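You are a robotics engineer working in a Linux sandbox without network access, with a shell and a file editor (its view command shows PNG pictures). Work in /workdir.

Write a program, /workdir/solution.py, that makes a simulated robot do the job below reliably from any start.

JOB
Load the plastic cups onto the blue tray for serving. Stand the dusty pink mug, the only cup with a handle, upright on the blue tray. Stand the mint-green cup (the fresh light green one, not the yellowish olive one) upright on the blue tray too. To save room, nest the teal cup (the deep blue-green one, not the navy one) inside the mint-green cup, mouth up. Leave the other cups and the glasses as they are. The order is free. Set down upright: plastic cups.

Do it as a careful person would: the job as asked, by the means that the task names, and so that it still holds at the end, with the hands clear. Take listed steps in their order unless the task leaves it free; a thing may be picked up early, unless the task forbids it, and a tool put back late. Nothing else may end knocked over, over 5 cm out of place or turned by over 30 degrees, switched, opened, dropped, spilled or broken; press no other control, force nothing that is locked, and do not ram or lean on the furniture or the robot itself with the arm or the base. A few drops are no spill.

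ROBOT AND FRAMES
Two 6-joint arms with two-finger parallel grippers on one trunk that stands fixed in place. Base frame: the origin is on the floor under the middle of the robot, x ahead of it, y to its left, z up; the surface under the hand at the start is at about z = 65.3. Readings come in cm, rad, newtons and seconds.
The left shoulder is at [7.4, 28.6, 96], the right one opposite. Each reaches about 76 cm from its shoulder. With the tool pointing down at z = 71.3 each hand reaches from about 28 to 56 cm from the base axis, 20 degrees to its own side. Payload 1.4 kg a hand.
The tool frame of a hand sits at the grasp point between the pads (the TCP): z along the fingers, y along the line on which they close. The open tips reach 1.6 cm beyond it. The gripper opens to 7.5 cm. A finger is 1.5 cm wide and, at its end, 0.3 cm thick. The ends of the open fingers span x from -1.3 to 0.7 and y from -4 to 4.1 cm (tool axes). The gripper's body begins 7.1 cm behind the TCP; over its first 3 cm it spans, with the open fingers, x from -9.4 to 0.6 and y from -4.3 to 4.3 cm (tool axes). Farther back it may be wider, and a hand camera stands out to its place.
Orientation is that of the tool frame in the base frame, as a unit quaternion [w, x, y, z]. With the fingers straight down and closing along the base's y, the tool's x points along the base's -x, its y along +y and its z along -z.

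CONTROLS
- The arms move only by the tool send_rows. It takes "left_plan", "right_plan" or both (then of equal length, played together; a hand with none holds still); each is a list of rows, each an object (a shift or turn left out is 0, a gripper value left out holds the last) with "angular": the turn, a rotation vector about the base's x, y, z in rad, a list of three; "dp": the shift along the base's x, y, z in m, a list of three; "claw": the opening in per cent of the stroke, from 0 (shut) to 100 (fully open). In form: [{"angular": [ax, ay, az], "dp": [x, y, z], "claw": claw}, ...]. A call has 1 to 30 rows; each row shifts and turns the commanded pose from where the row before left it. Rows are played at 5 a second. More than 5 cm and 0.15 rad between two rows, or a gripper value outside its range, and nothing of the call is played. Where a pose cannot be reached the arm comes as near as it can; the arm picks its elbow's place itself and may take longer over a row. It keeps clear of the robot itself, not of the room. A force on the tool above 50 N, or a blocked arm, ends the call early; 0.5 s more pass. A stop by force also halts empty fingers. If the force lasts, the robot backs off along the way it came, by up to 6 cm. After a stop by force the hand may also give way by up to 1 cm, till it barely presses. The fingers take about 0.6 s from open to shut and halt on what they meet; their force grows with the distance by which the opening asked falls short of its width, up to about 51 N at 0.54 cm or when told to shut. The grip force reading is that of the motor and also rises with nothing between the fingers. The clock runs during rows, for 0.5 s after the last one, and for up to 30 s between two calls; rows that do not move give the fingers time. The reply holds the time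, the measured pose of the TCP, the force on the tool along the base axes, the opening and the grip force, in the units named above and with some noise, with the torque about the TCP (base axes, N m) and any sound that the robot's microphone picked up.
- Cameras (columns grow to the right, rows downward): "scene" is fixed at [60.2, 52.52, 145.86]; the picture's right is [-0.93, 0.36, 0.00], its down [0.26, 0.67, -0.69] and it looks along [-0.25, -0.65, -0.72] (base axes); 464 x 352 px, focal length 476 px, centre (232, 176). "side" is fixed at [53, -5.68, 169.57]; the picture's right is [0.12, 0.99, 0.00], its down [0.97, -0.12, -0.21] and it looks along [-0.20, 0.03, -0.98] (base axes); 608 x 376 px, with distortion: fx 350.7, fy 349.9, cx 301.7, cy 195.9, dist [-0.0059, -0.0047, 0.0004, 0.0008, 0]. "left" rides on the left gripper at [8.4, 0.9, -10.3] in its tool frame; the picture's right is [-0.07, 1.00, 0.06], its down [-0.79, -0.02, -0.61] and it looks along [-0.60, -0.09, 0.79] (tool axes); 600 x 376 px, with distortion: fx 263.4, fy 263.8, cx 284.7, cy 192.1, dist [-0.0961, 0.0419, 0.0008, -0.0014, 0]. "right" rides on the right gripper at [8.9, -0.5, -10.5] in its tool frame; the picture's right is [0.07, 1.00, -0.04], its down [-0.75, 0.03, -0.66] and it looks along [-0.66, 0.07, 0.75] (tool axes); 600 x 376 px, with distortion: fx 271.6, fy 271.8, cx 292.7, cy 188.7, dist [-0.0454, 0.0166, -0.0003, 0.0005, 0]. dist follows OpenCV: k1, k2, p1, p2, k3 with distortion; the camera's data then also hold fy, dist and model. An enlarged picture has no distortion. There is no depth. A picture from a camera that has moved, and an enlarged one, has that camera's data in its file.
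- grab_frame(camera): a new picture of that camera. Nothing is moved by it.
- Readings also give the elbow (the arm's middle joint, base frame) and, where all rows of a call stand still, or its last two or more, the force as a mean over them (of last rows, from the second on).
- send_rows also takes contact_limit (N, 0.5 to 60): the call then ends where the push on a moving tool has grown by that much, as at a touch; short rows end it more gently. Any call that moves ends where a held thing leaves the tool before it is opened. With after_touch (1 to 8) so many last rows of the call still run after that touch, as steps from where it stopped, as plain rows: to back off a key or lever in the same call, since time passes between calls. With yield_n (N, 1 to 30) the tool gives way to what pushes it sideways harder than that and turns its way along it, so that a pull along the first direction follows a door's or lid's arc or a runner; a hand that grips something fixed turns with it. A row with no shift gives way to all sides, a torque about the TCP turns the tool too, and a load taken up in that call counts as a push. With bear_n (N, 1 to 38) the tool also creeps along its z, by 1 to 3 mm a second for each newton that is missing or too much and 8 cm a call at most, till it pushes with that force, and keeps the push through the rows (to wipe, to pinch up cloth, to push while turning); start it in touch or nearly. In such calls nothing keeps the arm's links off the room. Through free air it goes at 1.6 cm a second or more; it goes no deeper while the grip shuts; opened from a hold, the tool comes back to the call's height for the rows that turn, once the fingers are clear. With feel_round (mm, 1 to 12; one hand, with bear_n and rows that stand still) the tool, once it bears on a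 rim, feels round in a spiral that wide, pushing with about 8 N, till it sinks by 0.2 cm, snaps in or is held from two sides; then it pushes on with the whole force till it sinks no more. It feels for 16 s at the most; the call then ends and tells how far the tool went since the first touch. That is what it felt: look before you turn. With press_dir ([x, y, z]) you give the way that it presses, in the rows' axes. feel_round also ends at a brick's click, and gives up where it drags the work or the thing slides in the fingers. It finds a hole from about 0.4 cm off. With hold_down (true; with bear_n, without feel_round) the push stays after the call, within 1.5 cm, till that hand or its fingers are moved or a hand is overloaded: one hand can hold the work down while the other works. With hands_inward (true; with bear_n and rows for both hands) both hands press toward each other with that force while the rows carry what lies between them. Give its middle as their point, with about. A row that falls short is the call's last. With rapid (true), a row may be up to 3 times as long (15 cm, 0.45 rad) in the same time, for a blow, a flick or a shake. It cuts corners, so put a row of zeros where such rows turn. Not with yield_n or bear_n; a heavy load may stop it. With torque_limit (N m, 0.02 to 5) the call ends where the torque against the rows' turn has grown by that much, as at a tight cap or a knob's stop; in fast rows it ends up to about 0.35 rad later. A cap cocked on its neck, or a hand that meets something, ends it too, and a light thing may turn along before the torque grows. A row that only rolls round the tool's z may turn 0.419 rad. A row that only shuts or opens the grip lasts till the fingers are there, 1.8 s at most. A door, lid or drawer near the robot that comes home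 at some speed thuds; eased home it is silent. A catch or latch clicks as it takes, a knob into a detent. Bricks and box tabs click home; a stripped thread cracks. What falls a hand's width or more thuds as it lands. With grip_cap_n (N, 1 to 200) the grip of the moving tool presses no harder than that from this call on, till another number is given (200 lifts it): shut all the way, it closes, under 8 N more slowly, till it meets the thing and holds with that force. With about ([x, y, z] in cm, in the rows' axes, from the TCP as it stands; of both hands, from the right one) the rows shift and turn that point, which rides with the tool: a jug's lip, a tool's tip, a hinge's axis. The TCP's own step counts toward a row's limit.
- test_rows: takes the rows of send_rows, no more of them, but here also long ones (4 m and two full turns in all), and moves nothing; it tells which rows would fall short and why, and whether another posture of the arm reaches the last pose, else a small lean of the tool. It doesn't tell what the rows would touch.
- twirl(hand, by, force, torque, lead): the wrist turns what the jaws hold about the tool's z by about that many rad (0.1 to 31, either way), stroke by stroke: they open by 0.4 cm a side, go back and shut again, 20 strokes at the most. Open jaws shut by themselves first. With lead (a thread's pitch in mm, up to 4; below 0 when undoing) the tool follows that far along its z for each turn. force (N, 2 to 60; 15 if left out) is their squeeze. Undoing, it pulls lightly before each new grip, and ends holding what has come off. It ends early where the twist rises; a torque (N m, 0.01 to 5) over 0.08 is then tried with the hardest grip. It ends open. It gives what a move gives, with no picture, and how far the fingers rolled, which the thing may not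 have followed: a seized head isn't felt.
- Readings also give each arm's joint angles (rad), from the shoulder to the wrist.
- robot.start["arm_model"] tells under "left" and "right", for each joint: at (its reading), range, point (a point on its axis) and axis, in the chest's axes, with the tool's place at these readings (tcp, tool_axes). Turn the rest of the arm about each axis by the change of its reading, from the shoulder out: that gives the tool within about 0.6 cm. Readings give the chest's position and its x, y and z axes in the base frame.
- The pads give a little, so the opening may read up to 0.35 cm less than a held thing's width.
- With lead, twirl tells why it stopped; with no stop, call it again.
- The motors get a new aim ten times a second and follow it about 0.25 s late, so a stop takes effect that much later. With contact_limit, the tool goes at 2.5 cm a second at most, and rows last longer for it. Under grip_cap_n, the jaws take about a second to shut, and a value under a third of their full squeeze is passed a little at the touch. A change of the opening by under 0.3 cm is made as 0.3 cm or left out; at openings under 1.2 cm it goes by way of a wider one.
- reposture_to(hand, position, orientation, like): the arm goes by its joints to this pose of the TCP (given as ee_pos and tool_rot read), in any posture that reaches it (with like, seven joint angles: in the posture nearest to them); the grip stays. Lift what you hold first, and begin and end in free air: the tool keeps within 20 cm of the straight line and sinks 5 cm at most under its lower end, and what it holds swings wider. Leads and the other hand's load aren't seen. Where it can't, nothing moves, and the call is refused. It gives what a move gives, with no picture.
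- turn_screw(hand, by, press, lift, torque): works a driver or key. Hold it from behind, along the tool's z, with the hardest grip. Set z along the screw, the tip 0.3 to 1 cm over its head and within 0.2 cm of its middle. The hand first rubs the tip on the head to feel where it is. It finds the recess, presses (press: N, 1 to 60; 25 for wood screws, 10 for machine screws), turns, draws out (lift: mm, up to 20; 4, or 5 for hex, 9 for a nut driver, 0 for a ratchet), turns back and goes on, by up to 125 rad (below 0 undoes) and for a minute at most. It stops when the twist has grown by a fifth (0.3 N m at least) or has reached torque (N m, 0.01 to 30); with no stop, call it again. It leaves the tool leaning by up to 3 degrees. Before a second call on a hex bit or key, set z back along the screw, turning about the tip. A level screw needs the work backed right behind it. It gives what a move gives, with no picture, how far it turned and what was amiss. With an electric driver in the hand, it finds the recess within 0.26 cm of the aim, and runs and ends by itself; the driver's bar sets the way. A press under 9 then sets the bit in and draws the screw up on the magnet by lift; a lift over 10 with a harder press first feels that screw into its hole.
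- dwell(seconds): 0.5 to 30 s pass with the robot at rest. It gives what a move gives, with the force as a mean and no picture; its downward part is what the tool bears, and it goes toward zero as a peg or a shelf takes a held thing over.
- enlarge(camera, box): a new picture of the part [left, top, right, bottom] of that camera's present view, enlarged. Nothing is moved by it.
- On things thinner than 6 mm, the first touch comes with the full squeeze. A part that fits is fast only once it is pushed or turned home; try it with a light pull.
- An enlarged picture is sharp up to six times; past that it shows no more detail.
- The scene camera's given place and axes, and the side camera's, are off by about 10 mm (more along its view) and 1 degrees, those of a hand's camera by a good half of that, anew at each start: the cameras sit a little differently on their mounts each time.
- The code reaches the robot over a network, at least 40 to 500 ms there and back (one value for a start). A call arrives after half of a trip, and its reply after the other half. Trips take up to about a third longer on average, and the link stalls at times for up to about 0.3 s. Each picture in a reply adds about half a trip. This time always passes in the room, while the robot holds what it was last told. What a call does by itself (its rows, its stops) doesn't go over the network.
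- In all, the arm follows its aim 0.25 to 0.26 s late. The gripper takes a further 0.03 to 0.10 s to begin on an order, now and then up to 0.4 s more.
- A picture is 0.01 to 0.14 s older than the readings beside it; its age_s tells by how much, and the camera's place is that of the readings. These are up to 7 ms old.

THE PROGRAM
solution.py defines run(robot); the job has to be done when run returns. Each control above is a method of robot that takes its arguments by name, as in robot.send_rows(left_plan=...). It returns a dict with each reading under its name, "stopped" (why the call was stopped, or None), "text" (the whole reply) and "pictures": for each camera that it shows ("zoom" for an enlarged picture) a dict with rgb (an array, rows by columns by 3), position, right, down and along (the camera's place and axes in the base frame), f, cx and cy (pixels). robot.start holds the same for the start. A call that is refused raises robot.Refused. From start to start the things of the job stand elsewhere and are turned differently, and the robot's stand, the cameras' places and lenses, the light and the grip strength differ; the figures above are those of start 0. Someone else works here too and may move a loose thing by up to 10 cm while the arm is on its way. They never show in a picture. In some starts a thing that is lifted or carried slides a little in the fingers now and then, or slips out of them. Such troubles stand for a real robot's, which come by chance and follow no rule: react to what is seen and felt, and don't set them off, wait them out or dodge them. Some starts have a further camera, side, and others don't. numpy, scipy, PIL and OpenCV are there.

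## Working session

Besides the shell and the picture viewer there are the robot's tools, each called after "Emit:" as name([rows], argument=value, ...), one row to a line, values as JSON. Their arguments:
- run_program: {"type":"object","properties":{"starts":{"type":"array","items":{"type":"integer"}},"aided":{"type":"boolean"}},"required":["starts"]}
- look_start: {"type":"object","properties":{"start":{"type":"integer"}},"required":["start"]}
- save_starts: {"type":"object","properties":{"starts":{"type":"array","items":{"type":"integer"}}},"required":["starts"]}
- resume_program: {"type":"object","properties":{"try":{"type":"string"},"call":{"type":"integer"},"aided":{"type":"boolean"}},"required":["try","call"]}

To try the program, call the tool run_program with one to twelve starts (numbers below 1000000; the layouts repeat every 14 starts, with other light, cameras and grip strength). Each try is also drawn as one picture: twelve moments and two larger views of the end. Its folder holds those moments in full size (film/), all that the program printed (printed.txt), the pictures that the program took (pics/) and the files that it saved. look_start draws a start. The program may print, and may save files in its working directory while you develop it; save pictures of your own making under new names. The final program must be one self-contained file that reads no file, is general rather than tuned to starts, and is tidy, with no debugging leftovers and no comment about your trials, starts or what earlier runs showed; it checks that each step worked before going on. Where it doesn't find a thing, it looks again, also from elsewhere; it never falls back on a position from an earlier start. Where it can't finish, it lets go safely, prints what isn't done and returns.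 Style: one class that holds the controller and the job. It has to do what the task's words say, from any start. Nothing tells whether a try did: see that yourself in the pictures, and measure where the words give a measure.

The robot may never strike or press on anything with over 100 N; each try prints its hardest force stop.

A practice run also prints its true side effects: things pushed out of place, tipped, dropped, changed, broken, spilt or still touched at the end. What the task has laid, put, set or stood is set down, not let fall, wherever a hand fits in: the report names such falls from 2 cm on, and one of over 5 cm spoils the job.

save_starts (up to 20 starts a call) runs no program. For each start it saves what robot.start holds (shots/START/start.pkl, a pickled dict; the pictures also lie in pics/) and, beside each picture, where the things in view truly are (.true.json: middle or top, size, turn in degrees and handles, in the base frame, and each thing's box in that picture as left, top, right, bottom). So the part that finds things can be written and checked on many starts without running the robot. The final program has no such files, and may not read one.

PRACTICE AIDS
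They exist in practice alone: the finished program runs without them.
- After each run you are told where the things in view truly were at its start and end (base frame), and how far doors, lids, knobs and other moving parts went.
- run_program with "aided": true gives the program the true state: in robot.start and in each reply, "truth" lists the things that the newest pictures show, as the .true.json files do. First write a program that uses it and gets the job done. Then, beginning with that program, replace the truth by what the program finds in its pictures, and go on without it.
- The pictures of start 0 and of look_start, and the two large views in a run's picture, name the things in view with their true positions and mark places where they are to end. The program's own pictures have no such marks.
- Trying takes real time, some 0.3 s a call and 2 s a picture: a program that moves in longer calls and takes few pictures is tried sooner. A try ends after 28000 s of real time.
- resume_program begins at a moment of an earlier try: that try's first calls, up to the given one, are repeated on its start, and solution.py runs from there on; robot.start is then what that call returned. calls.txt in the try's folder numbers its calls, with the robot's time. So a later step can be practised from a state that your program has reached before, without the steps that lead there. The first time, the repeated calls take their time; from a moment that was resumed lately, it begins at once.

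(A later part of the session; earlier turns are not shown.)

Emit:
run_program(starts=[16,17,18,19,20,21,22,23], aided=true)

```text
start 16: the program crashed; ended at 175 s after 128 calls; force stops 0; side effects: none; picture: runs/006_start16/film.png
truly, at the start (base frame, cm): mug middle [73.4, -6.7, 77.7], turned -179.0 degrees; tray middle [62.3, 15.2, 73.4], turned 89.0 degrees; mint plastic cup middle [46.1, -1.1, 77.5], turned -107.0 degrees; plastic cup middle [29.6, -6.9, 77.5], turned 25.0 degrees; faceted glass middle [37.8, 5.4, 78.3], turned 36.0 degrees; slim glass middle [38.5, 15.4, 79.3], turned -17.0 degrees; floral glass middle [38.0, 23.9, 78.7], turned 33.0 degrees; plain highball glass middle [32.0, 31.6, 79.1], turned -17.0 degrees; plastic cup middle [43.5, -10.4, 77.5], turned -67.0 degrees; short glass middle [33.7, 39.5, 76.8], turned 94.0 degrees; pale grey plastic cup middle [57.9, -6.1, 77.5], turned 104.0 degrees; navy plastic cup middle [52.5, -16.0, 77.5], turned -122.0 degrees; olive plastic cup middle [59.7, -25.1, 77.5], turned -124.0 degrees
truly, at the end (base frame, cm): mug middle [74.9, -10.4, 77.7], turned 143.0 degrees; tray middle [62.3, 15.2, 73.4], turned 89.0 degrees; mint plastic cup middle [54.1, 11.4, 77.9], turned -87.0 degrees; plastic cup middle [54.1, 11.4, 81.2], turned 30.0 degrees; dark grey plastic cup middle [68.9, -15.1, 77.5], turned 90.0 degrees; pale grey plastic cup middle [57.9, -6.1, 77.5], turned 104.0 degrees; olive plastic cup middle [59.7, -25.1, 77.5], turned -124.0 degrees; navy plastic cup middle [52.5, -16.0, 77.5], turned -122.0 degrees; short glass middle [33.3, 48.1, 76.8], turned 154.0 degrees; plain highball glass middle [32.0, 31.6, 79.1], turned -17.0 degrees; plastic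 cup middle [43.5, -10.4, 77.5], turned -67.0 degrees; short glass middle [33.7, 39.5, 76.8], turned 94.0 degrees; short glass middle [32.6, 59.5, 76.8], turned 161.0 degrees; floral glass middle [38.0, 23.9, 78.7], turned 33.0 degrees; short glass middle [32.7, 70.2, 76.8], turned 108.0 degrees; faceted glass middle [37.8, 5.4, 78.3], turned 36.0 degrees
89 103.96] w 0.0 F [0.8, -0.2, 1.9] [([73.4, -6.7, 77.7], 0), ([62.3, 15.2, 73.4], 0), ([54.1, 11.4, 77.9], 0), ([54.1, 11.4, 81.2], 0)]
== mug right -1 70 (np.float64(0.9139515568076062), 12, array([ 73.80354412, -11.14177284,  98.66681993])) (np.float64(2.3347776138811818), 24, array([66.12405949,  6.37592802, 98.66681993]))
mug up 158 [ 73.29 -11.34  98.87] w 2.99 F [-12.1, -4.0, -2.2] [([73.4, -6.7, 77.7], 0), ([62.3, 15.2, 73.4], 0), ([54.1, 11.4, 77.9], 0), ([54.1, 11.4, 81.2], 0)]
mug hover 161 [ 75.75 -10.57  90.37] w 2.99 F [1.7, 0.4, 1.3] [([73.4, -6.7, 77.7], 0), ([62.3, 15.2, 73.4], 0), ([54.1, 11.4, 77.9], 0), ([54.1, 11.4, 81.2], 0)]
mug near 164 [ 77.35 -10.28  85.69] w 2.99 F [-9.9, -2.1, 1.3] [([73.4, -6.7, 77.7], 0), ([62.3, 15.2, 73.4], 0), ([54.1, 11.4, 77.9], 0), ([54.1, 11.4, 81.2], 0)]
mug in 167 [77.9  -9.9  83.34] w 2.99 F [4.3, 1.4, 2.5] [([73.9, -6.6, 77.7], 0), ([62.3, 15.2, 73.4], 0), ([54.1, 11.4, 77.9], 0), ([54.1, 11.4, 81.2], 0)]
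mug shut 169 [77.97 -9.81 83.59] w 1.38 F [-2.3, -0.5, 3.9] [([74.4, -6.6, 77.7], 2), ([62.3, 15.2, 73.4], 0), ([54.1, 11.4, 77.9], 0), ([54.1, 11.4, 81.2], 0)]
mug lift 171 [ 77.12 -10.32  83.81] w 0.9 F [3.1, 0.2, 1.6] [([74.2, -6.6, 77.7], 3), ([62.3, 15.2, 73.4], 0), ([54.1, 11.4, 77.9], 0), ([54.1, 11.4, 81.2], 0)]
STOP stopped in row 9 (right hand): the held thing left the tool; the commanded pose is now the measured one
mug high 175 [ 73.5  -11.14  91.02] w 0.0 F [-2.1, -1.3, 0.0] [([74.9, -10.4, 77.7], 0), ([62.3, 15.2, 73.4], 0), ([54.1, 11.4, 77.9], 0), ([54.1, 11.4, 81.2], 0)]
Traceback (most recent call last):
  File "solution.py", line 171, in run
    c.play(h,[(a[2]+(b[2]-a[2])*s,rz(D(a[1]+(b[1]-a[1])*s))@R0) for s in np.arange(1,n+1)/n]);now(name+' over',h)
    ~~~~~~^^^^^^^^^^^^^^^^^^^^^^^^^^^^^^^^^^^^^^^^^^^^^^^^^^^^^^^^^^^^^^^^^^^^^^^^^^^^^^^^^^^
  File "solution.py", line 69, in play
    self.state=self.robot.send_rows(**{h+'_plan':rows[i:i+30]},**kw)
               ~~~~~~~~~~~~~~~~~~~~^^^^^^^^^^^^^^^^^^^^^^^^^^^^^^^^^
Refused: row 1 steps farther than a row can; nothing moved

start 17: the program ran to its end; ended at 199 s after 142 calls; force stops 0; side effects: none; picture: runs/006_start17/film.png
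truly, at the start (base frame, cm): mug middle [59.8, -3.2, 70.8], turned 99.0 degrees; tray middle [59.8, 17.8, 66.9], turned 93.0 degrees; mint plastic cup middle [29.1, 1.0, 70.5], turned -94.0 degrees; plastic cup middle [44.4, 1.8, 70.5], turned 166.0 degrees; plastic cup middle [43.3, -6.6, 70.5], turned -66.0 degrees; navy plastic cup middle [50.2, -16.7, 70.5], turned -73.0 degrees; slim glass middle [38.4, 16.8, 72.4], turned -16.0 degrees; faceted glass middle [37.6, 9.1, 71.5], turned 65.0 degrees; pale grey plastic cup middle [52.0, -1.4, 70.5], turned 94.0 degrees; floral glass middle [37.9, 24.5, 71.8], turned 34.0 degrees; plain highball glass middle [32.3, 31.4, 72.2], turned -16.0 degrees; olive plastic cup middle [57.7, -13.9, 70.5], turned -66.0 degrees; short glass middle [31.7, 39.8, 70.0], turned 97.0 degrees; dark grey plastic cup middle [67.9, -13.9, 70.5], turned 126.0 degrees
truly, at the end (base frame, cm): mug middle [63.9, 15.0, 71.1], turned 79.0 degrees; tray middle [59.8, 17.8, 66.9], turned 93.0 degrees; mint plastic cup middle [23.7, 9.2, 70.5], turned -89.0 degrees; plastic cup middle [23.7, 9.2, 73.5], turned 126.0 degrees; short glass middle [31.7, 39.8, 70.0], turned 97.0 degrees; plain highball glass middle [32.3, 31.4, 72.2], turned -16.0 degrees; short glass middle [35.8, 47.1, 70.0], turned 98.0 degrees; short glass middle [34.6, 56.5, 70.0], turned 122.0 degrees; short glass middle [32.5, 66.6, 70.0], turned 109.0 degrees; floral glass middle [37.9, 24.5, 71.8], turned 34.0 degrees
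.3, 2.7] [([59.8, -3.2, 70.8], 0), ([59.8, 17.8, 66.9], 0), ([23.7, 9.2, 70.5], 0), ([23.7, 9.2, 73.5], 0)]
teal left 146 [20.87 11.66 88.96] w 2.29 F [-0.2, -0.7, -2.0] [([59.8, -3.2, 70.8], 0), ([59.8, 17.8, 66.9], 0), ([23.7, 9.2, 70.5], 0), ([23.7, 9.2, 73.5], 0)]
before 154 [ 19.11 -44.95 104.05] w 0.0 F [0.3, -0.6, 1.8] [([59.8, -3.2, 70.8], 0), ([59.8, 17.8, 66.9], 0), ([23.7, 9.2, 70.5], 0), ([23.7, 9.2, 73.5], 0)]
== mug left -1 40 (np.float64(3.776464993913684), -60, array([56.91919199, -6.46997181, 90.42521203])) (np.float64(5.0), -78, array([60.28495023, 13.06552698, 90.42521203]))
mug up 162 [56.94 -6.33 91.52] w 2.97 F [5.8, -3.2, 1.6] [([59.8, -3.2, 70.8], 0), ([59.8, 17.8, 66.9], 0), ([23.7, 9.2, 70.5], 0), ([23.7, 9.2, 73.5], 0)]
mug hover 165 [56.94 -6.59 82.45] w 2.97 F [-10.5, 7.4, 0.7] [([59.8, -3.2, 70.8], 0), ([59.8, 17.8, 66.9], 0), ([23.7, 9.2, 70.5], 0), ([23.7, 9.2, 73.5], 0)]
mug near 167 [56.87 -6.44 78.81] w 2.97 F [-4.3, 2.4, 1.5] [([59.8, -3.2, 70.8], 0), ([59.8, 17.8, 66.9], 0), ([23.7, 9.2, 70.5], 0), ([23.7, 9.2, 73.5], 0)]
mug in 169 [56.92 -6.46 74.94] w 2.97 F [-1.6, 2.3, 2.2] [([59.8, -3.2, 70.8], 0), ([59.8, 17.8, 66.9], 0), ([23.7, 9.2, 70.5], 0), ([23.7, 9.2, 73.5], 0)]
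mug shut 172 [57.07 -6.53 74.86] w 0.44 F [-0.8, 1.0, 1.4] [([59.6, -3.6, 70.8], 0), ([59.8, 17.8, 66.9], 0), ([23.7, 9.2, 70.5], 0), ([23.7, 9.2, 73.5], 0)]
mug lift 174 [56.15 -5.93 75.55] w 0.44 F [0.8, -1.1, -2.9] [([58.5, -2.8, 71.4], 2), ([59.8, 17.8, 66.9], 0), ([23.7, 9.2, 70.5], 0), ([23.7, 9.2, 73.5], 0)]
mug high 177 [57.21 -6.74 92.71] w 0.44 F [-2.2, 0.4, -0.3] [([59.9, -4.1, 88.4], 2), ([59.8, 17.8, 66.9], 0), ([23.7, 9.2, 70.5], 0), ([23.7, 9.2, 73.5], 0)]
mug over 181 [60.44 13.01 90.14] w 0.44 F [0.8, -1.0, -0.6] [([63.7, 15.1, 85.9], 3), ([59.8, 17.8, 66.9], 0), ([23.7, 9.2, 70.5], 0), ([23.7, 9.2, 73.5], 0)]
mug low 185 [60.24 13.07 77.21] w 0.44 F [-2.9, -0.1, 1.6] [([63.6, 15.0, 72.8], 2), ([59.8, 17.8, 66.9], 0), ([23.7, 9.2, 70.5], 0), ([23.7, 9.2, 73.5], 0)]
mug down 188 [60.47 13.03 75.41] w 0.44 F [-5.3, 0.3, 1.7] [([63.9, 15.0, 71.2], 2), ([59.8, 17.8, 66.9], 0), ([23.7, 9.2, 70.5], 0), ([23.7, 9.2, 73.5], 0)]
mug open 190 [60.49 13.01 75.41] w 2.22 F [-4.8, -0.1, 2.1] [([63.9, 15.0, 71.1], 0), ([59.8, 17.8, 66.9], 0), ([23.7, 9.2, 70.5], 0), ([23.7, 9.2, 73.5], 0)]
mug left 192 [60.08 13.17 88.86] w 2.22 F [7.4, -1.6, -0.3] [([63.9, 15.0, 71.1], 0), ([59.8, 17.8, 66.9], 0), ([23.7, 9.2, 70.5], 0), ([23.7, 9.2, 73.5], 0)]

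start 18: the program ran to its end; ended at 215 s after 145 calls; force stops 0; side effects: none; picture: runs/006_start18/film.png
truly, at the start (base frame, cm): mug middle [57.0, -2.6, 68.8], turned 6.0 degrees; tray middle [55.5, 14.7, 65.0], turned 90.0 degrees; mint plastic cup middle [39.5, 0.5, 68.6], turned -118.0 degrees; plastic cup middle [23.6, 2.3, 68.6], turned 113.0 degrees; floral glass middle [34.5, 22.4, 70.2], turned 30.0 degrees; slim glass middle [34.5, 14.9, 70.7], turned -20.0 degrees; plain highball glass middle [29.4, 29.5, 70.6], turned -20.0 degrees; plastic cup middle [37.9, -8.3, 68.6], turned -70.0 degrees; faceted glass middle [34.8, 8.4, 69.8], turned 55.0 degrees; navy plastic cup middle [45.4, -12.3, 68.6], turned -110.0 degrees; pale grey plastic cup middle [46.7, -3.7, 68.6], turned 90.0 degrees; short glass middle [29.8, 37.2, 68.3], turned 122.0 degrees; olive plastic cup middle [49.5, -20.5, 68.6], turned -121.0 degrees; short glass middle [35.1, 42.4, 68.3], turned 105.0 degrees; dark grey plastic cup middle [61.7, -18.8, 68.6], turned 45.0 degrees; short glass middle [30.0, 51.2, 68.3], turned 67.0 degrees
truly, at the end (base frame, cm): mug middle [60.9, 9.2, 69.2], turned -47.0 degrees; tray middle [55.5, 14.7, 65.0], turned 90.0 degrees; mint plastic cup middle [47.7, 11.7, 68.9], turned -176.0 degrees; plastic cup middle [23.6, 2.3, 68.6], turned 113.0 degrees; short glass middle [30.0, 51.2, 68.3], turned 67.0 degrees; short glass middle [29.8, 37.2, 68.3], turned 122.0 degrees; plain highball glass middle [29.4, 29.5, 70.6], turned -20.0 degrees; short glass middle [35.1, 42.4, 68.3], turned 105.0 degrees; short glass middle [31.6, 63.9, 68.3], turned 105.0 degrees
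9 F [-1.0, -0.6, 2.3] [([57.0, -2.6, 68.8], 0), ([55.5, 14.7, 65.0], 0), ([47.7, 11.7, 68.9], 0), ([23.6, 2.3, 68.6], 0)]
teal left 158 [45.25 13.51 86.25] w 2.19 F [5.8, -2.7, 0.4] [([57.0, -2.6, 68.8], 0), ([55.5, 14.7, 65.0], 0), ([47.7, 11.7, 68.9], 0), ([23.6, 2.3, 68.6], 0)]
before 165 [ 19.06 -45.05 104.01] w 0.0 F [2.7, -0.5, 1.8] [([57.0, -2.6, 68.8], 0), ([55.5, 14.7, 65.0], 0), ([47.7, 11.7, 68.9], 0), ([23.6, 2.3, 68.6], 0)]
== mug left 1 30 (np.float64(5.0), 12, array([54.62663531,  0.67749399, 88.33922627])) (np.float64(5.0), -30, array([61.10643758, 13.86851611, 88.33922627]))
mug up 172 [54.5   0.68 88.55] w 3.0 F [-12.7, 9.0, -2.1] [([57.0, -2.6, 68.8], 0), ([55.5, 14.7, 65.0], 0), ([47.7, 11.7, 68.9], 0), ([23.6, 2.3, 68.6], 0)]
mug hover 176 [54.58  0.73 80.51] w 3.0 F [1.1, -0.7, 2.5] [([57.0, -2.6, 68.8], 0), ([55.5, 14.7, 65.0], 0), ([47.7, 11.7, 68.9], 0), ([23.6, 2.3, 68.6], 0)]
mug near 178 [54.67  0.63 76.49] w 3.0 F [-0.9, 1.5, 0.2] [([57.0, -2.6, 68.8], 0), ([55.5, 14.7, 65.0], 0), ([47.7, 11.7, 68.9], 0), ([23.6, 2.3, 68.6], 0)]
mug in 182 [54.67  0.71 72.8 ] w 3.0 F [1.2, -1.8, 0.5] [([57.0, -2.6, 68.8], 0), ([55.5, 14.7, 65.0], 0), ([47.7, 11.7, 68.9], 0), ([23.6, 2.3, 68.6], 0)]
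mug shut 185 [54.55  0.7  72.61] w 0.43 F [-0.2, -0.3, 1.7] [([56.7, -2.9, 68.9], 1), ([55.5, 14.7, 65.0], 0), ([47.7, 11.7, 68.9], 0), ([23.6, 2.3, 68.6], 0)]
mug lift 187 [53.89  1.16 74.17] w 0.41 F [0.2, -0.4, -3.6] [([55.9, -2.3, 70.1], 2), ([55.5, 14.7, 65.0], 0), ([47.7, 11.7, 68.9], 0), ([23.6, 2.3, 68.6], 0)]
mug high 191 [54.91  0.48 89.01] w 0.38 F [-4.0, 1.7, -1.8] [([57.5, -3.0, 85.2], 6), ([55.5, 14.7, 65.0], 0), ([47.7, 11.7, 68.9], 0), ([23.6, 2.3, 68.6], 0)]
mug over 194 [61.24 13.88 89.2 ] w 0.38 F [-14.7, 2.4, -3.1] [([61.2, 9.4, 85.4], 6), ([55.5, 14.7, 65.0], 0), ([47.7, 11.7, 68.9], 0), ([23.6, 2.3, 68.6], 0)]
mug low 198 [61.29 13.89 75.34] w 0.38 F [6.5, -2.5, 0.3] [([61.0, 9.5, 71.3], 6), ([55.5, 14.7, 65.0], 0), ([47.7, 11.7, 68.9], 0), ([23.6, 2.3, 68.6], 0)]
mug down 202 [61.2  13.92 73.46] w 0.38 F [-0.2, 0.3, 0.9] [([61.0, 9.5, 69.6], 6), ([55.5, 14.7, 65.0], 0), ([47.7, 11.7, 68.9], 0), ([23.6, 2.3, 68.6], 0)]
mug open 204 [61.18 13.93 73.42] w 2.3 F [-2.3, 0.0, 1.5] [([60.9, 9.2, 69.2], 0), ([55.5, 14.7, 65.0], 0), ([47.7, 11.7, 68.9], 0), ([23.6, 2.3, 68.6], 0)]
mug left 207 [61.1  13.83 87.2 ] w 2.3 F [1.6, -0.3, -1.7] [([60.9, 9.2, 69.2], 0), ([55.5, 14.7, 65.0], 0), ([47.7, 11.7, 68.9], 0), ([23.6, 2.3, 68.6], 0)]

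start 19: the program ran to its end; ended at 237 s after 143 calls; force stops 0; side effects: none; picture: runs/006_start19/film.png
truly, at the start (base frame, cm): mug middle [62.0, -6.6, 70.2], turned 99.0 degrees; tray middle [64.2, 14.6, 66.4], turned 88.0 degrees; mint plastic cup middle [32.0, 3.3, 70.1], turned -104.0 degrees; plastic cup middle [47.6, 0.6, 70.1], turned -24.0 degrees; slim glass middle [39.4, 15.7, 72.1], turned 26.0 degrees; faceted glass middle [42.5, 9.0, 71.2], turned 47.0 degrees; floral glass middle [43.5, 23.0, 71.6], turned 29.0 degrees; plain highball glass middle [33.6, 27.4, 72.0], turned -75.0 degrees; short glass middle [40.1, 33.8, 69.7], turned 115.0 degrees; plastic cup middle [46.0, -7.8, 70.1], turned -71.0 degrees; pale grey plastic cup middle [55.0, -3.5, 70.1], turned 89.0 degrees; navy plastic cup middle [51.1, -15.0, 70.1], turned -52.0 degrees; short glass middle [40.3, 44.2, 69.7], turned 152.0 degrees; olive plastic cup middle [59.8, -20.5, 70.1], turned -92.0 degrees
truly, at the end (base frame, cm): mug middle [68.2, 11.4, 70.5], turned 114.0 degrees; tray middle [64.2, 14.6, 66.4], turned 88.0 degrees; mint plastic cup middle [56.2, 12.8, 70.5], turned -81.0 degrees; plastic cup middle [56.2, 12.8, 73.4], turned -31.0 degrees; plain highball glass middle [33.6, 27.4, 72.0], turned -75.0 degrees; short glass middle [38.1, 54.5, 69.7], turned 147.0 degrees; short glass middle [40.3, 44.2, 69.7], turned 152.0 degrees; short glass middle [40.1, 33.8, 69.7], turned 115.0 degrees
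], 0), ([64.2, 14.6, 66.4], 0), ([57.0, 12.7, 70.6], 3), ([57.0, 12.5, 73.5], 4)]
teal left 173 [52.98 14.21 86.85] w 2.24 F [0.3, 0.7, -2.1] [([62.0, -6.6, 70.2], 0), ([64.2, 14.6, 66.4], 0), ([56.2, 12.8, 70.5], 0), ([56.2, 12.8, 73.4], 0)]
before 180 [ 19.22 -44.92 104.08] w 0.0 F [1.8, 0.2, 2.2] [([62.0, -6.6, 70.2], 0), ([64.2, 14.6, 66.4], 0), ([56.2, 12.8, 70.5], 0), ([56.2, 12.8, 73.4], 0)]
== mug left 1 60 (np.float64(2.998371627167054), -42, array([65.00652977, -5.9443473 , 88.95459371])) (np.float64(5.0), -36, array([70.74429656, 12.97416579, 88.95459371]))
mug up 189 [64.72 -5.88 89.34] w 3.04 F [-11.6, 6.2, 0.7] [([62.0, -6.6, 70.2], 0), ([64.2, 14.6, 66.4], 0), ([56.2, 12.8, 70.5], 0), ([56.2, 12.8, 73.4], 0)]
mug hover 193 [65.09 -6.04 81.41] w 3.04 F [-1.6, 0.1, 0.6] [([62.0, -6.6, 70.2], 0), ([64.2, 14.6, 66.4], 0), ([56.2, 12.8, 70.5], 0), ([56.2, 12.8, 73.4], 0)]
mug near 196 [64.94 -5.82 77.51] w 3.04 F [-13.8, 6.3, 3.3] [([62.0, -6.6, 70.2], 0), ([64.2, 14.6, 66.4], 0), ([56.2, 12.8, 70.5], 0), ([56.2, 12.8, 73.4], 0)]
mug in 200 [65.24 -5.95 73.98] w 3.04 F [8.9, -5.9, -1.6] [([62.0, -6.6, 70.2], 0), ([64.2, 14.6, 66.4], 0), ([56.2, 12.8, 70.5], 0), ([56.2, 12.8, 73.4], 0)]
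mug shut 203 [65.19 -6.01 73.89] w 1.09 F [2.8, -2.0, 0.3] [([62.1, -6.5, 70.2], 2), ([64.2, 14.6, 66.4], 0), ([56.2, 12.8, 70.5], 0), ([56.2, 12.8, 73.4], 0)]
mug lift 205 [64.34 -5.66 74.41] w 1.09 F [-2.3, 2.6, -2.0] [([61.2, -5.9, 70.8], 3), ([64.2, 14.6, 66.4], 0), ([56.2, 12.8, 70.5], 0), ([56.2, 12.8, 73.4], 0)]
mug high 209 [65.23 -5.95 88.77] w 1.02 F [16.1, -8.8, -1.5] [([62.2, -6.5, 85.0], 2), ([64.2, 14.6, 66.4], 0), ([56.2, 12.8, 70.5], 0), ([56.2, 12.8, 73.4], 0)]
mug over 213 [70.58 12.98 89.76] w 0.99 F [-1.7, -0.4, -1.8] [([67.7, 11.9, 86.1], 3), ([64.2, 14.6, 66.4], 0), ([56.2, 12.8, 70.5], 0), ([56.2, 12.8, 73.4], 0)]
mug low 218 [70.97 12.81 76.56] w 0.86 F [-9.4, 0.4, 2.2] [([68.2, 11.5, 72.9], 5), ([64.2, 14.6, 66.4], 0), ([56.2, 12.8, 70.5], 0), ([56.2, 12.8, 73.4], 0)]
mug down 223 [70.69 12.94 74.35] w 0.86 F [-2.2, 0.5, 1.8] [([67.9, 11.6, 70.7], 5), ([64.2, 14.6, 66.4], 0), ([56.2, 12.8, 70.5], 0), ([56.2, 12.8, 73.4], 0)]
mug open 225 [70.7  12.92 74.4 ] w 2.27 F [-6.9, 0.6, 2.3] [([68.2, 11.4, 70.5], 0), ([64.2, 14.6, 66.4], 0), ([56.2, 12.8, 70.5], 0), ([56.2, 12.8, 73.4], 0)]
mug left 228 [70.77 12.97 87.43] w 2.27 F [-6.8, 0.4, -2.4] [([68.2, 11.4, 70.5], 0), ([64.2, 14.6, 66.4], 0), ([56.2, 12.8, 70.5], 0), ([56.2, 12.8, 73.4], 0)]

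start 20: the program ran to its end; ended at 184 s after 143 calls; force stops 0; side effects: none; picture: runs/006_start20/film.png
truly, at the start (base frame, cm): mug middle [67.6, -9.8, 72.2], turned 19.0 degrees; tray middle [63.4, 6.6, 68.1], turned 93.0 degrees; mint plastic cup middle [47.3, -9.7, 71.6], turned -101.0 degrees; plastic cup middle [28.5, -9.3, 71.6], turned 175.0 degrees; plastic cup middle [45.9, -18.0, 71.6], turned -66.0 degrees; navy plastic cup middle [51.9, -26.1, 71.6], turned -96.0 degrees; slim glass middle [38.3, 5.7, 73.6], turned -35.0 degrees; faceted glass middle [39.0, -1.7, 72.7], turned 95.0 degrees; plain highball glass middle [34.6, 20.1, 73.5], turned -16.0 degrees; floral glass middle [40.3, 13.2, 73.1], turned 34.0 degrees; pale grey plastic cup middle [54.9, -15.9, 71.6], turned 123.0 degrees; olive plastic cup middle [59.6, -31.0, 71.6], turned -19.0 degrees; short glass middle [35.6, 27.4, 71.3], turned 116.0 degrees; dark grey plastic cup middle [67.7, -24.5, 71.6], turned 77.0 degrees; short glass middle [39.5, 36.1, 71.3], turned 104.0 degrees
truly, at the end (base frame, cm): mug middle [68.8, 3.0, 72.6], turned 61.0 degrees; tray middle [63.4, 6.6, 68.1], turned 93.0 degrees; mint plastic cup middle [54.9, 3.0, 72.0], turned -119.0 degrees; plastic cup middle [54.9, 3.0, 74.7], turned 170.0 degrees; short glass middle [31.2, 46.0, 71.3], turned 137.0 degrees; short glass middle [34.4, 55.4, 71.3], turned 109.0 degrees; short glass middle [39.5, 36.1, 71.3], turned 104.0 degrees; dimpled glass middle [43.7, 48.6, 70.9], turned 93.0 degrees; short glass middle [35.6, 27.4, 71.3], turned 116.0 degrees; dimpled glass middle [37.1, 64.8, 70.9], turned 84.0 degrees; dimpled glass middle [43.1, 57.5, 70.9], turned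 109.0 degrees; plain highball glass middle [34.6, 20.1, 73.5], turned -16.0 degrees
 -9.8, 72.2], 0), ([63.4, 6.6, 68.1], 0), ([54.9, 3.0, 72.0], 0), ([54.9, 2.9, 74.7], 0)]
teal left 135 [52.18  3.71 89.33] w 2.18 F [-13.2, 4.7, -2.5] [([67.6, -9.8, 72.2], 0), ([63.4, 6.6, 68.1], 0), ([54.9, 3.0, 72.0], 0), ([54.9, 2.9, 74.7], 0)]
before 141 [ 19.32 -45.02 104.41] w 2.3 F [2.1, -1.1, 1.6] [([67.6, -9.8, 72.2], 0), ([63.4, 6.6, 68.1], 0), ([54.9, 3.0, 72.0], 0), ([54.9, 2.9, 74.7], 0)]
== mug right -1 60 (np.float64(4.393346172857502), -24, array([ 65.16205474, -14.03075135,  92.63459371])) (np.float64(4.488382474544026), 24, array([69.53743858, -0.57101448, 92.63459371]))
mug up 148 [ 65.08 -14.04  92.67] w 3.0 F [-7.6, -4.5, 0.2] [([67.6, -9.8, 72.2], 0), ([63.4, 6.6, 68.1], 0), ([54.9, 3.0, 72.0], 0), ([54.9, 2.9, 74.7], 0)]
mug hover 150 [ 65.19 -14.06  84.55] w 3.0 F [-5.3, -1.8, 2.1] [([67.6, -9.8, 72.2], 0), ([63.4, 6.6, 68.1], 0), ([54.9, 3.0, 72.0], 0), ([54.9, 2.9, 74.7], 0)]
mug near 153 [ 65.01 -14.09  79.91] w 3.0 F [-3.1, -2.0, 2.1] [([67.6, -9.8, 72.2], 0), ([63.4, 6.6, 68.1], 0), ([54.9, 3.0, 72.0], 0), ([54.9, 2.9, 74.7], 0)]
mug in 155 [ 65.25 -13.9   76.44] w 3.0 F [-4.4, -1.1, 2.6] [([67.6, -9.8, 72.3], 0), ([63.4, 6.6, 68.1], 0), ([54.9, 3.0, 72.0], 0), ([54.9, 2.9, 74.7], 0)]
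mug shut 158 [ 65.59 -13.66  76.7 ] w 1.25 F [-0.8, -0.1, 3.2] [([67.9, -10.4, 72.3], 1), ([63.4, 6.6, 68.1], 0), ([54.9, 3.0, 72.0], 0), ([54.9, 2.9, 74.7], 0)]
mug lift 160 [ 64.56 -14.18  77.17] w 1.21 F [3.0, 1.5, -3.8] [([66.6, -11.1, 72.3], 4), ([63.4, 6.6, 68.1], 0), ([54.9, 3.0, 72.0], 0), ([54.9, 2.9, 74.7], 0)]
mug high 163 [ 64.87 -14.26  92.08] w 1.21 F [0.7, 0.4, -4.3] [([67.0, -11.0, 87.2], 4), ([63.4, 6.6, 68.1], 0), ([54.9, 3.0, 72.0], 0), ([54.9, 2.9, 74.7], 0)]
mug over 166 [70.16 -1.06 94.21] w 1.21 F [1.1, 0.1, 0.4] [([68.8, 2.6, 89.0], 1), ([63.4, 6.6, 68.1], 0), ([54.9, 3.0, 72.0], 0), ([54.9, 2.9, 74.7], 0)]
mug low 170 [69.28 -0.56 78.05] w 1.21 F [-1.1, -0.9, 0.4] [([68.1, 2.7, 73.2], 1), ([63.4, 6.6, 68.1], 0), ([54.9, 3.0, 72.0], 0), ([54.9, 2.9, 74.7], 0)]
mug down 172 [69.86 -0.42 77.46] w 1.21 F [-5.1, -2.2, 1.6] [([68.8, 3.0, 72.7], 1), ([63.4, 6.6, 68.1], 0), ([54.9, 3.0, 72.0], 0), ([54.9, 2.9, 74.7], 0)]
mug open 174 [69.84 -0.31 77.47] w 2.3 F [-4.1, -2.2, 1.2] [([68.8, 3.0, 72.6], 0), ([63.4, 6.6, 68.1], 0), ([54.9, 3.0, 72.0], 0), ([54.9, 3.0, 74.7], 0)]
mug left 176 [69.56 -0.58 91.49] w 2.3 F [-7.7, -3.3, -1.9] [([68.8, 3.0, 72.6], 0), ([63.4, 6.6, 68.1], 0), ([54.9, 3.0, 72.0], 0), ([54.9, 3.0, 74.7], 0)]

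start 21: the program ran to its end; ended at 235 s after 143 calls; force stops 0; side effects: none; picture: runs/006_start21/film.png
truly, at the start (base frame, cm): mug middle [22.9, -0.2, 71.5], turned 98.0 degrees; tray middle [55.9, 8.4, 67.7], turned 88.0 degrees; mint plastic cup middle [37.6, -5.1, 71.3], turned -97.0 degrees; plastic cup middle [51.8, -14.4, 71.3], turned -17.0 degrees; floral glass middle [34.2, 18.6, 72.8], turned 27.0 degrees; slim glass middle [33.8, 10.8, 73.3], turned -23.0 degrees; plastic cup middle [35.7, -13.5, 71.3], turned -73.0 degrees; navy plastic cup middle [41.3, -21.2, 71.3], turned -145.0 degrees; pale grey plastic cup middle [45.2, -9.3, 71.3], turned 87.0 degrees; faceted glass middle [33.6, 4.0, 72.4], turned 52.0 degrees; plain highball glass middle [26.9, 26.1, 73.2], turned -63.0 degrees; olive plastic cup middle [49.3, -27.1, 71.3], turned -105.0 degrees; short glass middle [27.8, 36.0, 70.9], turned 79.0 degrees; dark grey plastic cup middle [62.8, -18.5, 71.3], turned 98.0 degrees; short glass middle [36.1, 41.2, 70.9], turned 87.0 degrees; tray middle [56.8, 34.8, 67.7], turned 87.0 degrees
truly, at the end (base frame, cm): mug middle [22.9, -0.2, 71.5], turned 98.0 degrees; tray middle [56.0, 8.7, 67.7], turned 88.0 degrees; mint plastic cup middle [47.9, 5.8, 71.6], turned -131.0 degrees; plastic cup middle [47.9, 5.8, 74.4], turned -1.0 degrees; short glass middle [27.8, 36.0, 70.9], turned 79.0 degrees; short glass middle [32.5, 50.9, 70.9], turned 103.0 degrees; plain highball glass middle [26.9, 26.1, 73.2], turned -63.0 degrees; short glass middle [36.1, 41.2, 70.9], turned 87.0 degrees; short glass middle [33.8, 61.9, 70.9], turned 102.0 degrees; dimpled glass middle [44.5, 54.1, 70.6], turned 102.0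 degrees; floral glass middle [34.2, 18.6, 72.8], turned 27.0 degrees; dimpled glass middle [42.8, 62.8, 70.6], turned 102.0 degrees
] w 2.26 F [-4.8, -4.0, 0.2] [([22.9, -0.2, 71.5], 0), ([56.0, 8.7, 67.7], 0), ([47.9, 5.8, 71.6], 0), ([47.9, 5.8, 74.4], 0)]
teal left 169 [45.29  3.8  90.31] w 2.26 F [-4.9, -3.6, 0.3] [([22.9, -0.2, 71.5], 0), ([56.0, 8.7, 67.7], 0), ([47.9, 5.8, 71.6], 0), ([47.9, 5.8, 74.4], 0)]
before 176 [ 18.78 -44.95 103.32] w 2.26 F [0.4, -0.7, 2.3] [([22.9, -0.2, 71.5], 0), ([56.0, 8.7, 67.7], 0), ([47.9, 5.8, 71.6], 0), ([47.9, 5.8, 74.4], 0)]
== mug left -1 30 (np.float64(5.0), -78, array([19.54356111, -2.1986854 , 91.29922627])) (np.float64(3.978225563797672), -54, array([56.97630896,  2.74177327, 91.29922627]))
mug up 187 [19.54 -2.27 91.51] w 2.98 F [-2.9, 3.4, -0.9] [([22.9, -0.2, 71.5], 0), ([56.0, 8.7, 67.7], 0), ([47.9, 5.8, 71.6], 0), ([47.9, 5.8, 74.4], 0)]
mug hover 191 [19.45 -2.45 85.02] w 2.98 F [-0.2, 0.3, 2.1] [([22.9, -0.2, 71.5], 0), ([56.0, 8.7, 67.7], 0), ([47.9, 5.8, 71.6], 0), ([47.9, 5.8, 74.4], 0)]
mug near 194 [19.45 -2.45 85.02] w 2.98 F [-0.9, -1.5, 1.2] [([22.9, -0.2, 71.5], 0), ([56.0, 8.7, 67.7], 0), ([47.9, 5.8, 71.6], 0), ([47.9, 5.8, 74.4], 0)]
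mug in 197 [19.45 -2.45 85.02] w 2.98 F [-0.9, -0.5, 2.4] [([22.9, -0.2, 71.5], 0), ([56.0, 8.7, 67.7], 0), ([47.9, 5.8, 71.6], 0), ([47.9, 5.8, 74.4], 0)]
mug shut 200 [19.44 -2.46 85.02] w 0.0 F [-0.9, 0.8, 1.3] [([22.9, -0.2, 71.5], 0), ([56.0, 8.7, 67.7], 0), ([47.9, 5.8, 71.6], 0), ([47.9, 5.8, 74.4], 0)]
mug lift 202 [19.39 -2.38 82.51] w 0.0 F [0.0, -0.6, 1.5] [([22.9, -0.2, 71.5], 0), ([56.0, 8.7, 67.7], 0), ([47.9, 5.8, 71.6], 0), ([47.9, 5.8, 74.4], 0)]
mug high 205 [19.44 -1.91 90.38] w 0.0 F [0.8, -1.1, -1.6] [([22.9, -0.2, 71.5], 0), ([56.0, 8.7, 67.7], 0), ([47.9, 5.8, 71.6], 0), ([47.9, 5.8, 74.4], 0)]
mug over 212 [57.21  2.38 92.39] w 0.0 F [-10.8, 4.6, -1.9] [([22.9, -0.2, 71.5], 0), ([56.0, 8.7, 67.7], 0), ([47.9, 5.8, 71.6], 0), ([47.9, 5.8, 74.4], 0)]
mug low 217 [56.87  2.73 78.15] w 0.0 F [0.2, -1.0, 2.3] [([22.9, -0.2, 71.5], 0), ([56.0, 8.7, 67.7], 0), ([47.9, 5.8, 71.6], 0), ([47.9, 5.8, 74.4], 0)]
mug down 221 [57.03  2.83 75.9 ] w 0.0 F [-1.9, 0.2, 1.4] [([22.9, -0.2, 71.5], 0), ([56.0, 8.7, 67.7], 0), ([47.9, 5.8, 71.6], 0), ([47.9, 5.8, 74.4], 0)]
mug open 223 [57.    2.91 75.64] w 2.21 F [-6.7, 3.7, 1.1] [([22.9, -0.2, 71.5], 0), ([56.0, 8.7, 67.7], 0), ([47.9, 5.8, 71.6], 0), ([47.9, 5.8, 74.4], 0)]
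mug left 226 [57.06  2.75 91.44] w 2.21 F [-12.3, 7.0, -2.7] [([22.9, -0.2, 71.5], 0), ([56.0, 8.7, 67.7], 0), ([47.9, 5.8, 71.6], 0), ([47.9, 5.8, 74.4], 0)]

start 22: the program ran to its end; ended at 211 s after 144 calls; force stops 0; side effects: none; picture: runs/006_start22/film.png
truly, at the start (base frame, cm): mug middle [54.5, -17.2, 69.0], turned 95.0 degrees; tray middle [56.5, 2.4, 65.4], turned 84.0 degrees; mint plastic cup middle [39.8, -10.7, 68.8], turned -121.0 degrees; plastic cup middle [27.7, -9.0, 68.8], turned 96.0 degrees; plastic cup middle [36.8, -18.7, 68.8], turned -75.0 degrees; navy plastic cup middle [43.9, -23.4, 68.8], turned -115.0 degrees; pale grey plastic cup middle [46.0, -15.0, 68.8], turned 85.0 degrees; faceted glass middle [35.3, -1.8, 70.0], turned 50.0 degrees; olive plastic cup middle [47.1, -31.7, 68.8], turned -105.0 degrees; slim glass middle [35.7, 4.7, 70.8], turned -25.0 degrees; floral glass middle [36.3, 12.2, 70.3], turned 25.0 degrees; plain highball glass middle [31.9, 19.7, 70.7], turned -25.0 degrees; dark grey plastic cup middle [57.1, -27.6, 68.8], turned 92.0 degrees; short glass middle [35.8, 25.8, 68.5], turned 100.0 degrees; short glass middle [34.6, 33.1, 68.5], turned 72.0 degrees
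truly, at the end (base frame, cm): mug middle [61.8, -1.6, 69.4], turned 37.0 degrees; tray middle [56.5, 2.4, 65.4], turned 84.0 degrees; mint plastic cup middle [48.1, -2.5, 69.2], turned -16.0 degrees; plastic cup middle [29.6, -11.1, 68.8], turned 93.0 degrees; short glass middle [33.8, 43.7, 68.5], turned 50.0 degrees; short glass middle [34.6, 33.1, 68.5], turned 72.0 degrees; short glass middle [37.4, 53.8, 68.5], turned 100.0 degrees
-2.5, 69.2], 0), ([29.6, -11.1, 68.8], 0)]
teal left 155 [45.89 -0.36 85.72] w 2.21 F [7.4, -3.4, -1.1] [([54.5, -17.2, 69.0], 0), ([56.5, 2.4, 65.4], 0), ([48.1, -2.5, 69.2], 0), ([29.6, -11.1, 68.8], 0)]
before 161 [ 19.42 -44.78 105.06] w 2.3 F [2.1, -0.7, 1.4] [([54.5, -17.2, 69.0], 0), ([56.5, 2.4, 65.4], 0), ([48.1, -2.5, 69.2], 0), ([29.6, -11.1, 68.8], 0)]
== mug right -1 35 (np.float64(4.6699296375769865), 72, array([ 57.82285022, -19.73981486,  87.66849216])) (np.float64(4.957066599823251), 18, array([61.46156609, -4.85688486, 87.66849216]))
mug up 169 [ 57.41 -19.97  87.97] w 3.0 F [-11.0, -1.7, -1.6] [([54.5, -17.2, 69.0], 0), ([56.5, 2.4, 65.4], 0), ([48.1, -2.5, 69.2], 0), ([29.6, -11.1, 68.8], 0)]
mug hover 172 [ 57.81 -19.73  79.89] w 3.0 F [9.4, 0.4, 0.3] [([54.5, -17.2, 69.0], 0), ([56.5, 2.4, 65.4], 0), ([48.1, -2.5, 69.2], 0), ([29.6, -11.1, 68.8], 0)]
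mug near 175 [ 57.64 -19.68  76.4 ] w 3.0 F [1.5, -0.9, 0.3] [([54.5, -17.2, 69.0], 0), ([56.5, 2.4, 65.4], 0), ([48.1, -2.5, 69.2], 0), ([29.6, -11.1, 68.8], 0)]
mug in 178 [ 57.83 -19.64  72.91] w 3.0 F [-6.8, 0.4, 3.0] [([54.5, -17.2, 69.0], 0), ([56.5, 2.4, 65.4], 0), ([48.1, -2.5, 69.2], 0), ([29.6, -11.1, 68.8], 0)]
mug shut 182 [ 58.   -19.61  72.82] w 0.5 F [1.3, -0.3, 0.9] [([54.0, -17.1, 69.2], 3), ([56.5, 2.4, 65.4], 0), ([48.1, -2.5, 69.2], 0), ([29.6, -11.1, 68.8], 0)]
mug lift 184 [ 57.04 -19.88  74.42] w 0.5 F [5.7, 0.4, -3.6] [([52.9, -17.2, 70.8], 5), ([56.5, 2.4, 65.4], 0), ([48.1, -2.5, 69.2], 0), ([29.6, -11.1, 68.8], 0)]
mug high 187 [ 58.32 -19.55  88.47] w 0.5 F [8.3, 0.7, 0.3] [([53.9, -17.2, 84.4], 3), ([56.5, 2.4, 65.4], 0), ([48.1, -2.5, 69.2], 0), ([29.6, -11.1, 68.8], 0)]
mug over 191 [61.6  -5.1  88.48] w 0.5 F [-13.6, -6.9, -1.8] [([61.2, -1.7, 83.7], 2), ([56.5, 2.4, 65.4], 0), ([48.1, -2.5, 69.2], 0), ([29.6, -11.1, 68.8], 0)]
mug low 195 [61.55 -4.79 75.5 ] w 0.5 F [-1.2, -1.3, 1.8] [([61.6, -1.5, 71.1], 3), ([56.5, 2.4, 65.4], 0), ([48.1, -2.5, 69.2], 0), ([29.6, -11.1, 68.8], 0)]
mug down 199 [61.6  -4.76 73.84] w 0.5 F [-11.9, -5.2, 5.5] [([61.6, -1.4, 69.5], 2), ([56.5, 2.4, 65.4], 0), ([48.1, -2.5, 69.2], 0), ([29.6, -11.1, 68.8], 0)]
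mug open 201 [61.63 -4.79 73.74] w 2.3 F [-4.5, -1.5, 3.1] [([61.8, -1.4, 69.4], 0), ([56.5, 2.4, 65.4], 0), ([48.1, -2.5, 69.2], 0), ([29.6, -11.1, 68.8], 0)]
mug left 203 [60.84 -5.21 84.91] w 2.3 F [-8.4, -3.6, -2.7] [([61.8, -1.6, 69.4], 0), ([56.5, 2.4, 65.4], 0), ([48.1, -2.5, 69.2], 0), ([29.6, -11.1, 68.8], 0)]

start 23: the program ran to its end; ended at 179 s after 147 calls; force stops 0; side effects: none; picture: runs/006_start23/film.png
truly, at the start (base frame, cm): mug middle [62.1, 1.5, 73.7], turned 162.0 degrees; tray middle [61.5, 18.6, 69.3], turned 89.0 degrees; mint plastic cup middle [45.1, 2.6, 73.2], turned -109.0 degrees; plastic cup middle [26.3, 0.5, 73.2], turned -63.0 degrees; slim glass middle [38.4, 18.3, 75.1], turned -19.0 degrees; faceted glass middle [35.2, 9.1, 74.2], turned 37.0 degrees; floral glass middle [38.2, 26.2, 74.6], turned 31.0 degrees; plain highball glass middle [32.7, 33.6, 75.0], turned -19.0 degrees; short glass middle [31.6, 41.6, 72.7], turned 84.0 degrees; plastic cup middle [42.4, -6.1, 73.2], turned -69.0 degrees; pale grey plastic cup middle [51.7, -1.1, 73.2], turned 91.0 degrees; olive plastic cup middle [53.7, -20.1, 73.2], turned -90.0 degrees; short glass middle [38.0, 49.5, 72.7], turned 123.0 degrees; navy plastic cup middle [50.4, -10.2, 73.2], turned -109.0 degrees
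truly, at the end (base frame, cm): mug middle [64.4, 15.6, 74.1], turned 144.0 degrees; tray middle [61.5, 18.6, 69.3], turned 89.0 degrees; mint plastic cup middle [53.2, 15.6, 73.6], turned -122.0 degrees; plastic cup middle [26.3, 0.5, 73.2], turned -63.0 degrees; plain highball glass middle [32.7, 33.6, 75.0], turned -19.0 degrees; short glass middle [31.6, 41.6, 72.7], turned 84.0 degrees; short glass middle [38.0, 49.5, 72.7], turned 123.0 degrees; short glass middle [34.2, 58.6, 72.7], turned 126.0 degrees; floral glass middle [38.2, 26.2, 74.6], turned 31.0 degrees; short glass middle [34.4, 69.9, 72.7], turned 106.0 degrees; slim glass middle [38.4, 18.3, 75.1], turned -19.0 degrees
-0.8, 2.8] [([62.1, 1.5, 73.7], 0), ([61.5, 18.6, 69.3], 0), ([53.2, 15.6, 73.6], 0), ([26.3, 0.5, 73.2], 0)]
teal left 134 [50.32 17.02 91.74] w 2.21 F [0.4, 0.2, -0.3] [([62.1, 1.5, 73.7], 0), ([61.5, 18.6, 69.3], 0), ([53.2, 15.6, 73.6], 0), ([26.3, 0.5, 73.2], 0)]
before 139 [ 19.02 -44.92 104.04] w 0.0 F [1.6, -0.1, 0.9] [([62.1, 1.5, 73.7], 0), ([61.5, 18.6, 69.3], 0), ([53.2, 15.6, 73.6], 0), ([26.3, 0.5, 73.2], 0)]
== mug left 1 50 (np.float64(4.540899220448508), -12, array([64.68057239,  4.84525814, 95.56242422])) (np.float64(5.0), -30, array([67.65819012, 17.95026084, 95.56242422]))
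mug up 146 [64.26  4.95 95.74] w 3.01 F [0.8, -0.3, 0.0] [([62.1, 1.5, 73.7], 0), ([61.5, 18.6, 69.3], 0), ([53.2, 15.6, 73.6], 0), ([26.3, 0.5, 73.2], 0)]
mug hover 149 [64.56  4.77 86.48] w 3.01 F [0.5, -0.7, 0.7] [([62.1, 1.5, 73.7], 0), ([61.5, 18.6, 69.3], 0), ([53.2, 15.6, 73.6], 0), ([26.3, 0.5, 73.2], 0)]
mug near 152 [64.74  4.91 82.1 ] w 3.01 F [-0.6, -0.3, 1.3] [([62.1, 1.5, 73.7], 0), ([61.5, 18.6, 69.3], 0), ([53.2, 15.6, 73.6], 0), ([26.3, 0.5, 73.2], 0)]
mug in 153 [64.62  4.95 78.2 ] w 3.01 F [-2.2, 0.1, 2.2] [([62.1, 1.5, 73.7], 0), ([61.5, 18.6, 69.3], 0), ([53.2, 15.6, 73.6], 0), ([26.3, 0.5, 73.2], 0)]
mug shut 155 [64.65  4.87 78.11] w 0.7 F [-1.8, 0.1, 1.0] [([62.1, 2.0, 73.8], 1), ([61.5, 18.6, 69.3], 0), ([53.2, 15.6, 73.6], 0), ([26.3, 0.5, 73.2], 0)]
mug lift 157 [63.86  5.29 78.43] w 0.69 F [0.8, -0.7, -3.8] [([61.0, 2.4, 74.0], 2), ([61.5, 18.6, 69.3], 0), ([53.2, 15.6, 73.6], 0), ([26.3, 0.5, 73.2], 0)]
mug high 160 [65.24  4.64 97.67] w 0.69 F [7.4, -3.5, 1.2] [([62.8, 1.8, 93.2], 2), ([61.5, 18.6, 69.3], 0), ([53.2, 15.6, 73.6], 0), ([26.3, 0.5, 73.2], 0)]
mug over 163 [67.6  17.77 95.41] w 0.69 F [-16.2, 1.6, -5.1] [([64.1, 15.7, 91.3], 1), ([61.5, 18.6, 69.3], 0), ([53.2, 15.6, 73.6], 0), ([26.3, 0.5, 73.2], 0)]
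mug low 167 [67.69 18.   80.65] w 0.67 F [0.3, 0.6, 0.7] [([64.2, 15.8, 76.5], 2), ([61.5, 18.6, 69.3], 0), ([53.2, 15.6, 73.6], 0), ([26.3, 0.5, 73.2], 0)]
mug down 169 [67.6  17.88 78.6 ] w 0.67 F [0.1, 0.5, 0.8] [([64.1, 15.8, 74.4], 2), ([61.5, 18.6, 69.3], 0), ([53.2, 15.6, 73.6], 0), ([26.3, 0.5, 73.2], 0)]
mug open 171 [67.71 17.9  78.52] w 2.27 F [1.7, -0.1, 0.7] [([64.4, 15.5, 74.1], 0), ([61.5, 18.6, 69.3], 0), ([53.2, 15.6, 73.6], 0), ([26.3, 0.5, 73.2], 0)]
mug left 173 [67.63 17.88 94.85] w 2.27 F [-3.3, -0.2, -1.8] [([64.4, 15.6, 74.1], 0), ([61.5, 18.6, 69.3], 0), ([53.2, 15.6, 73.6], 0), ([26.3, 0.5, 73.2], 0)]
```

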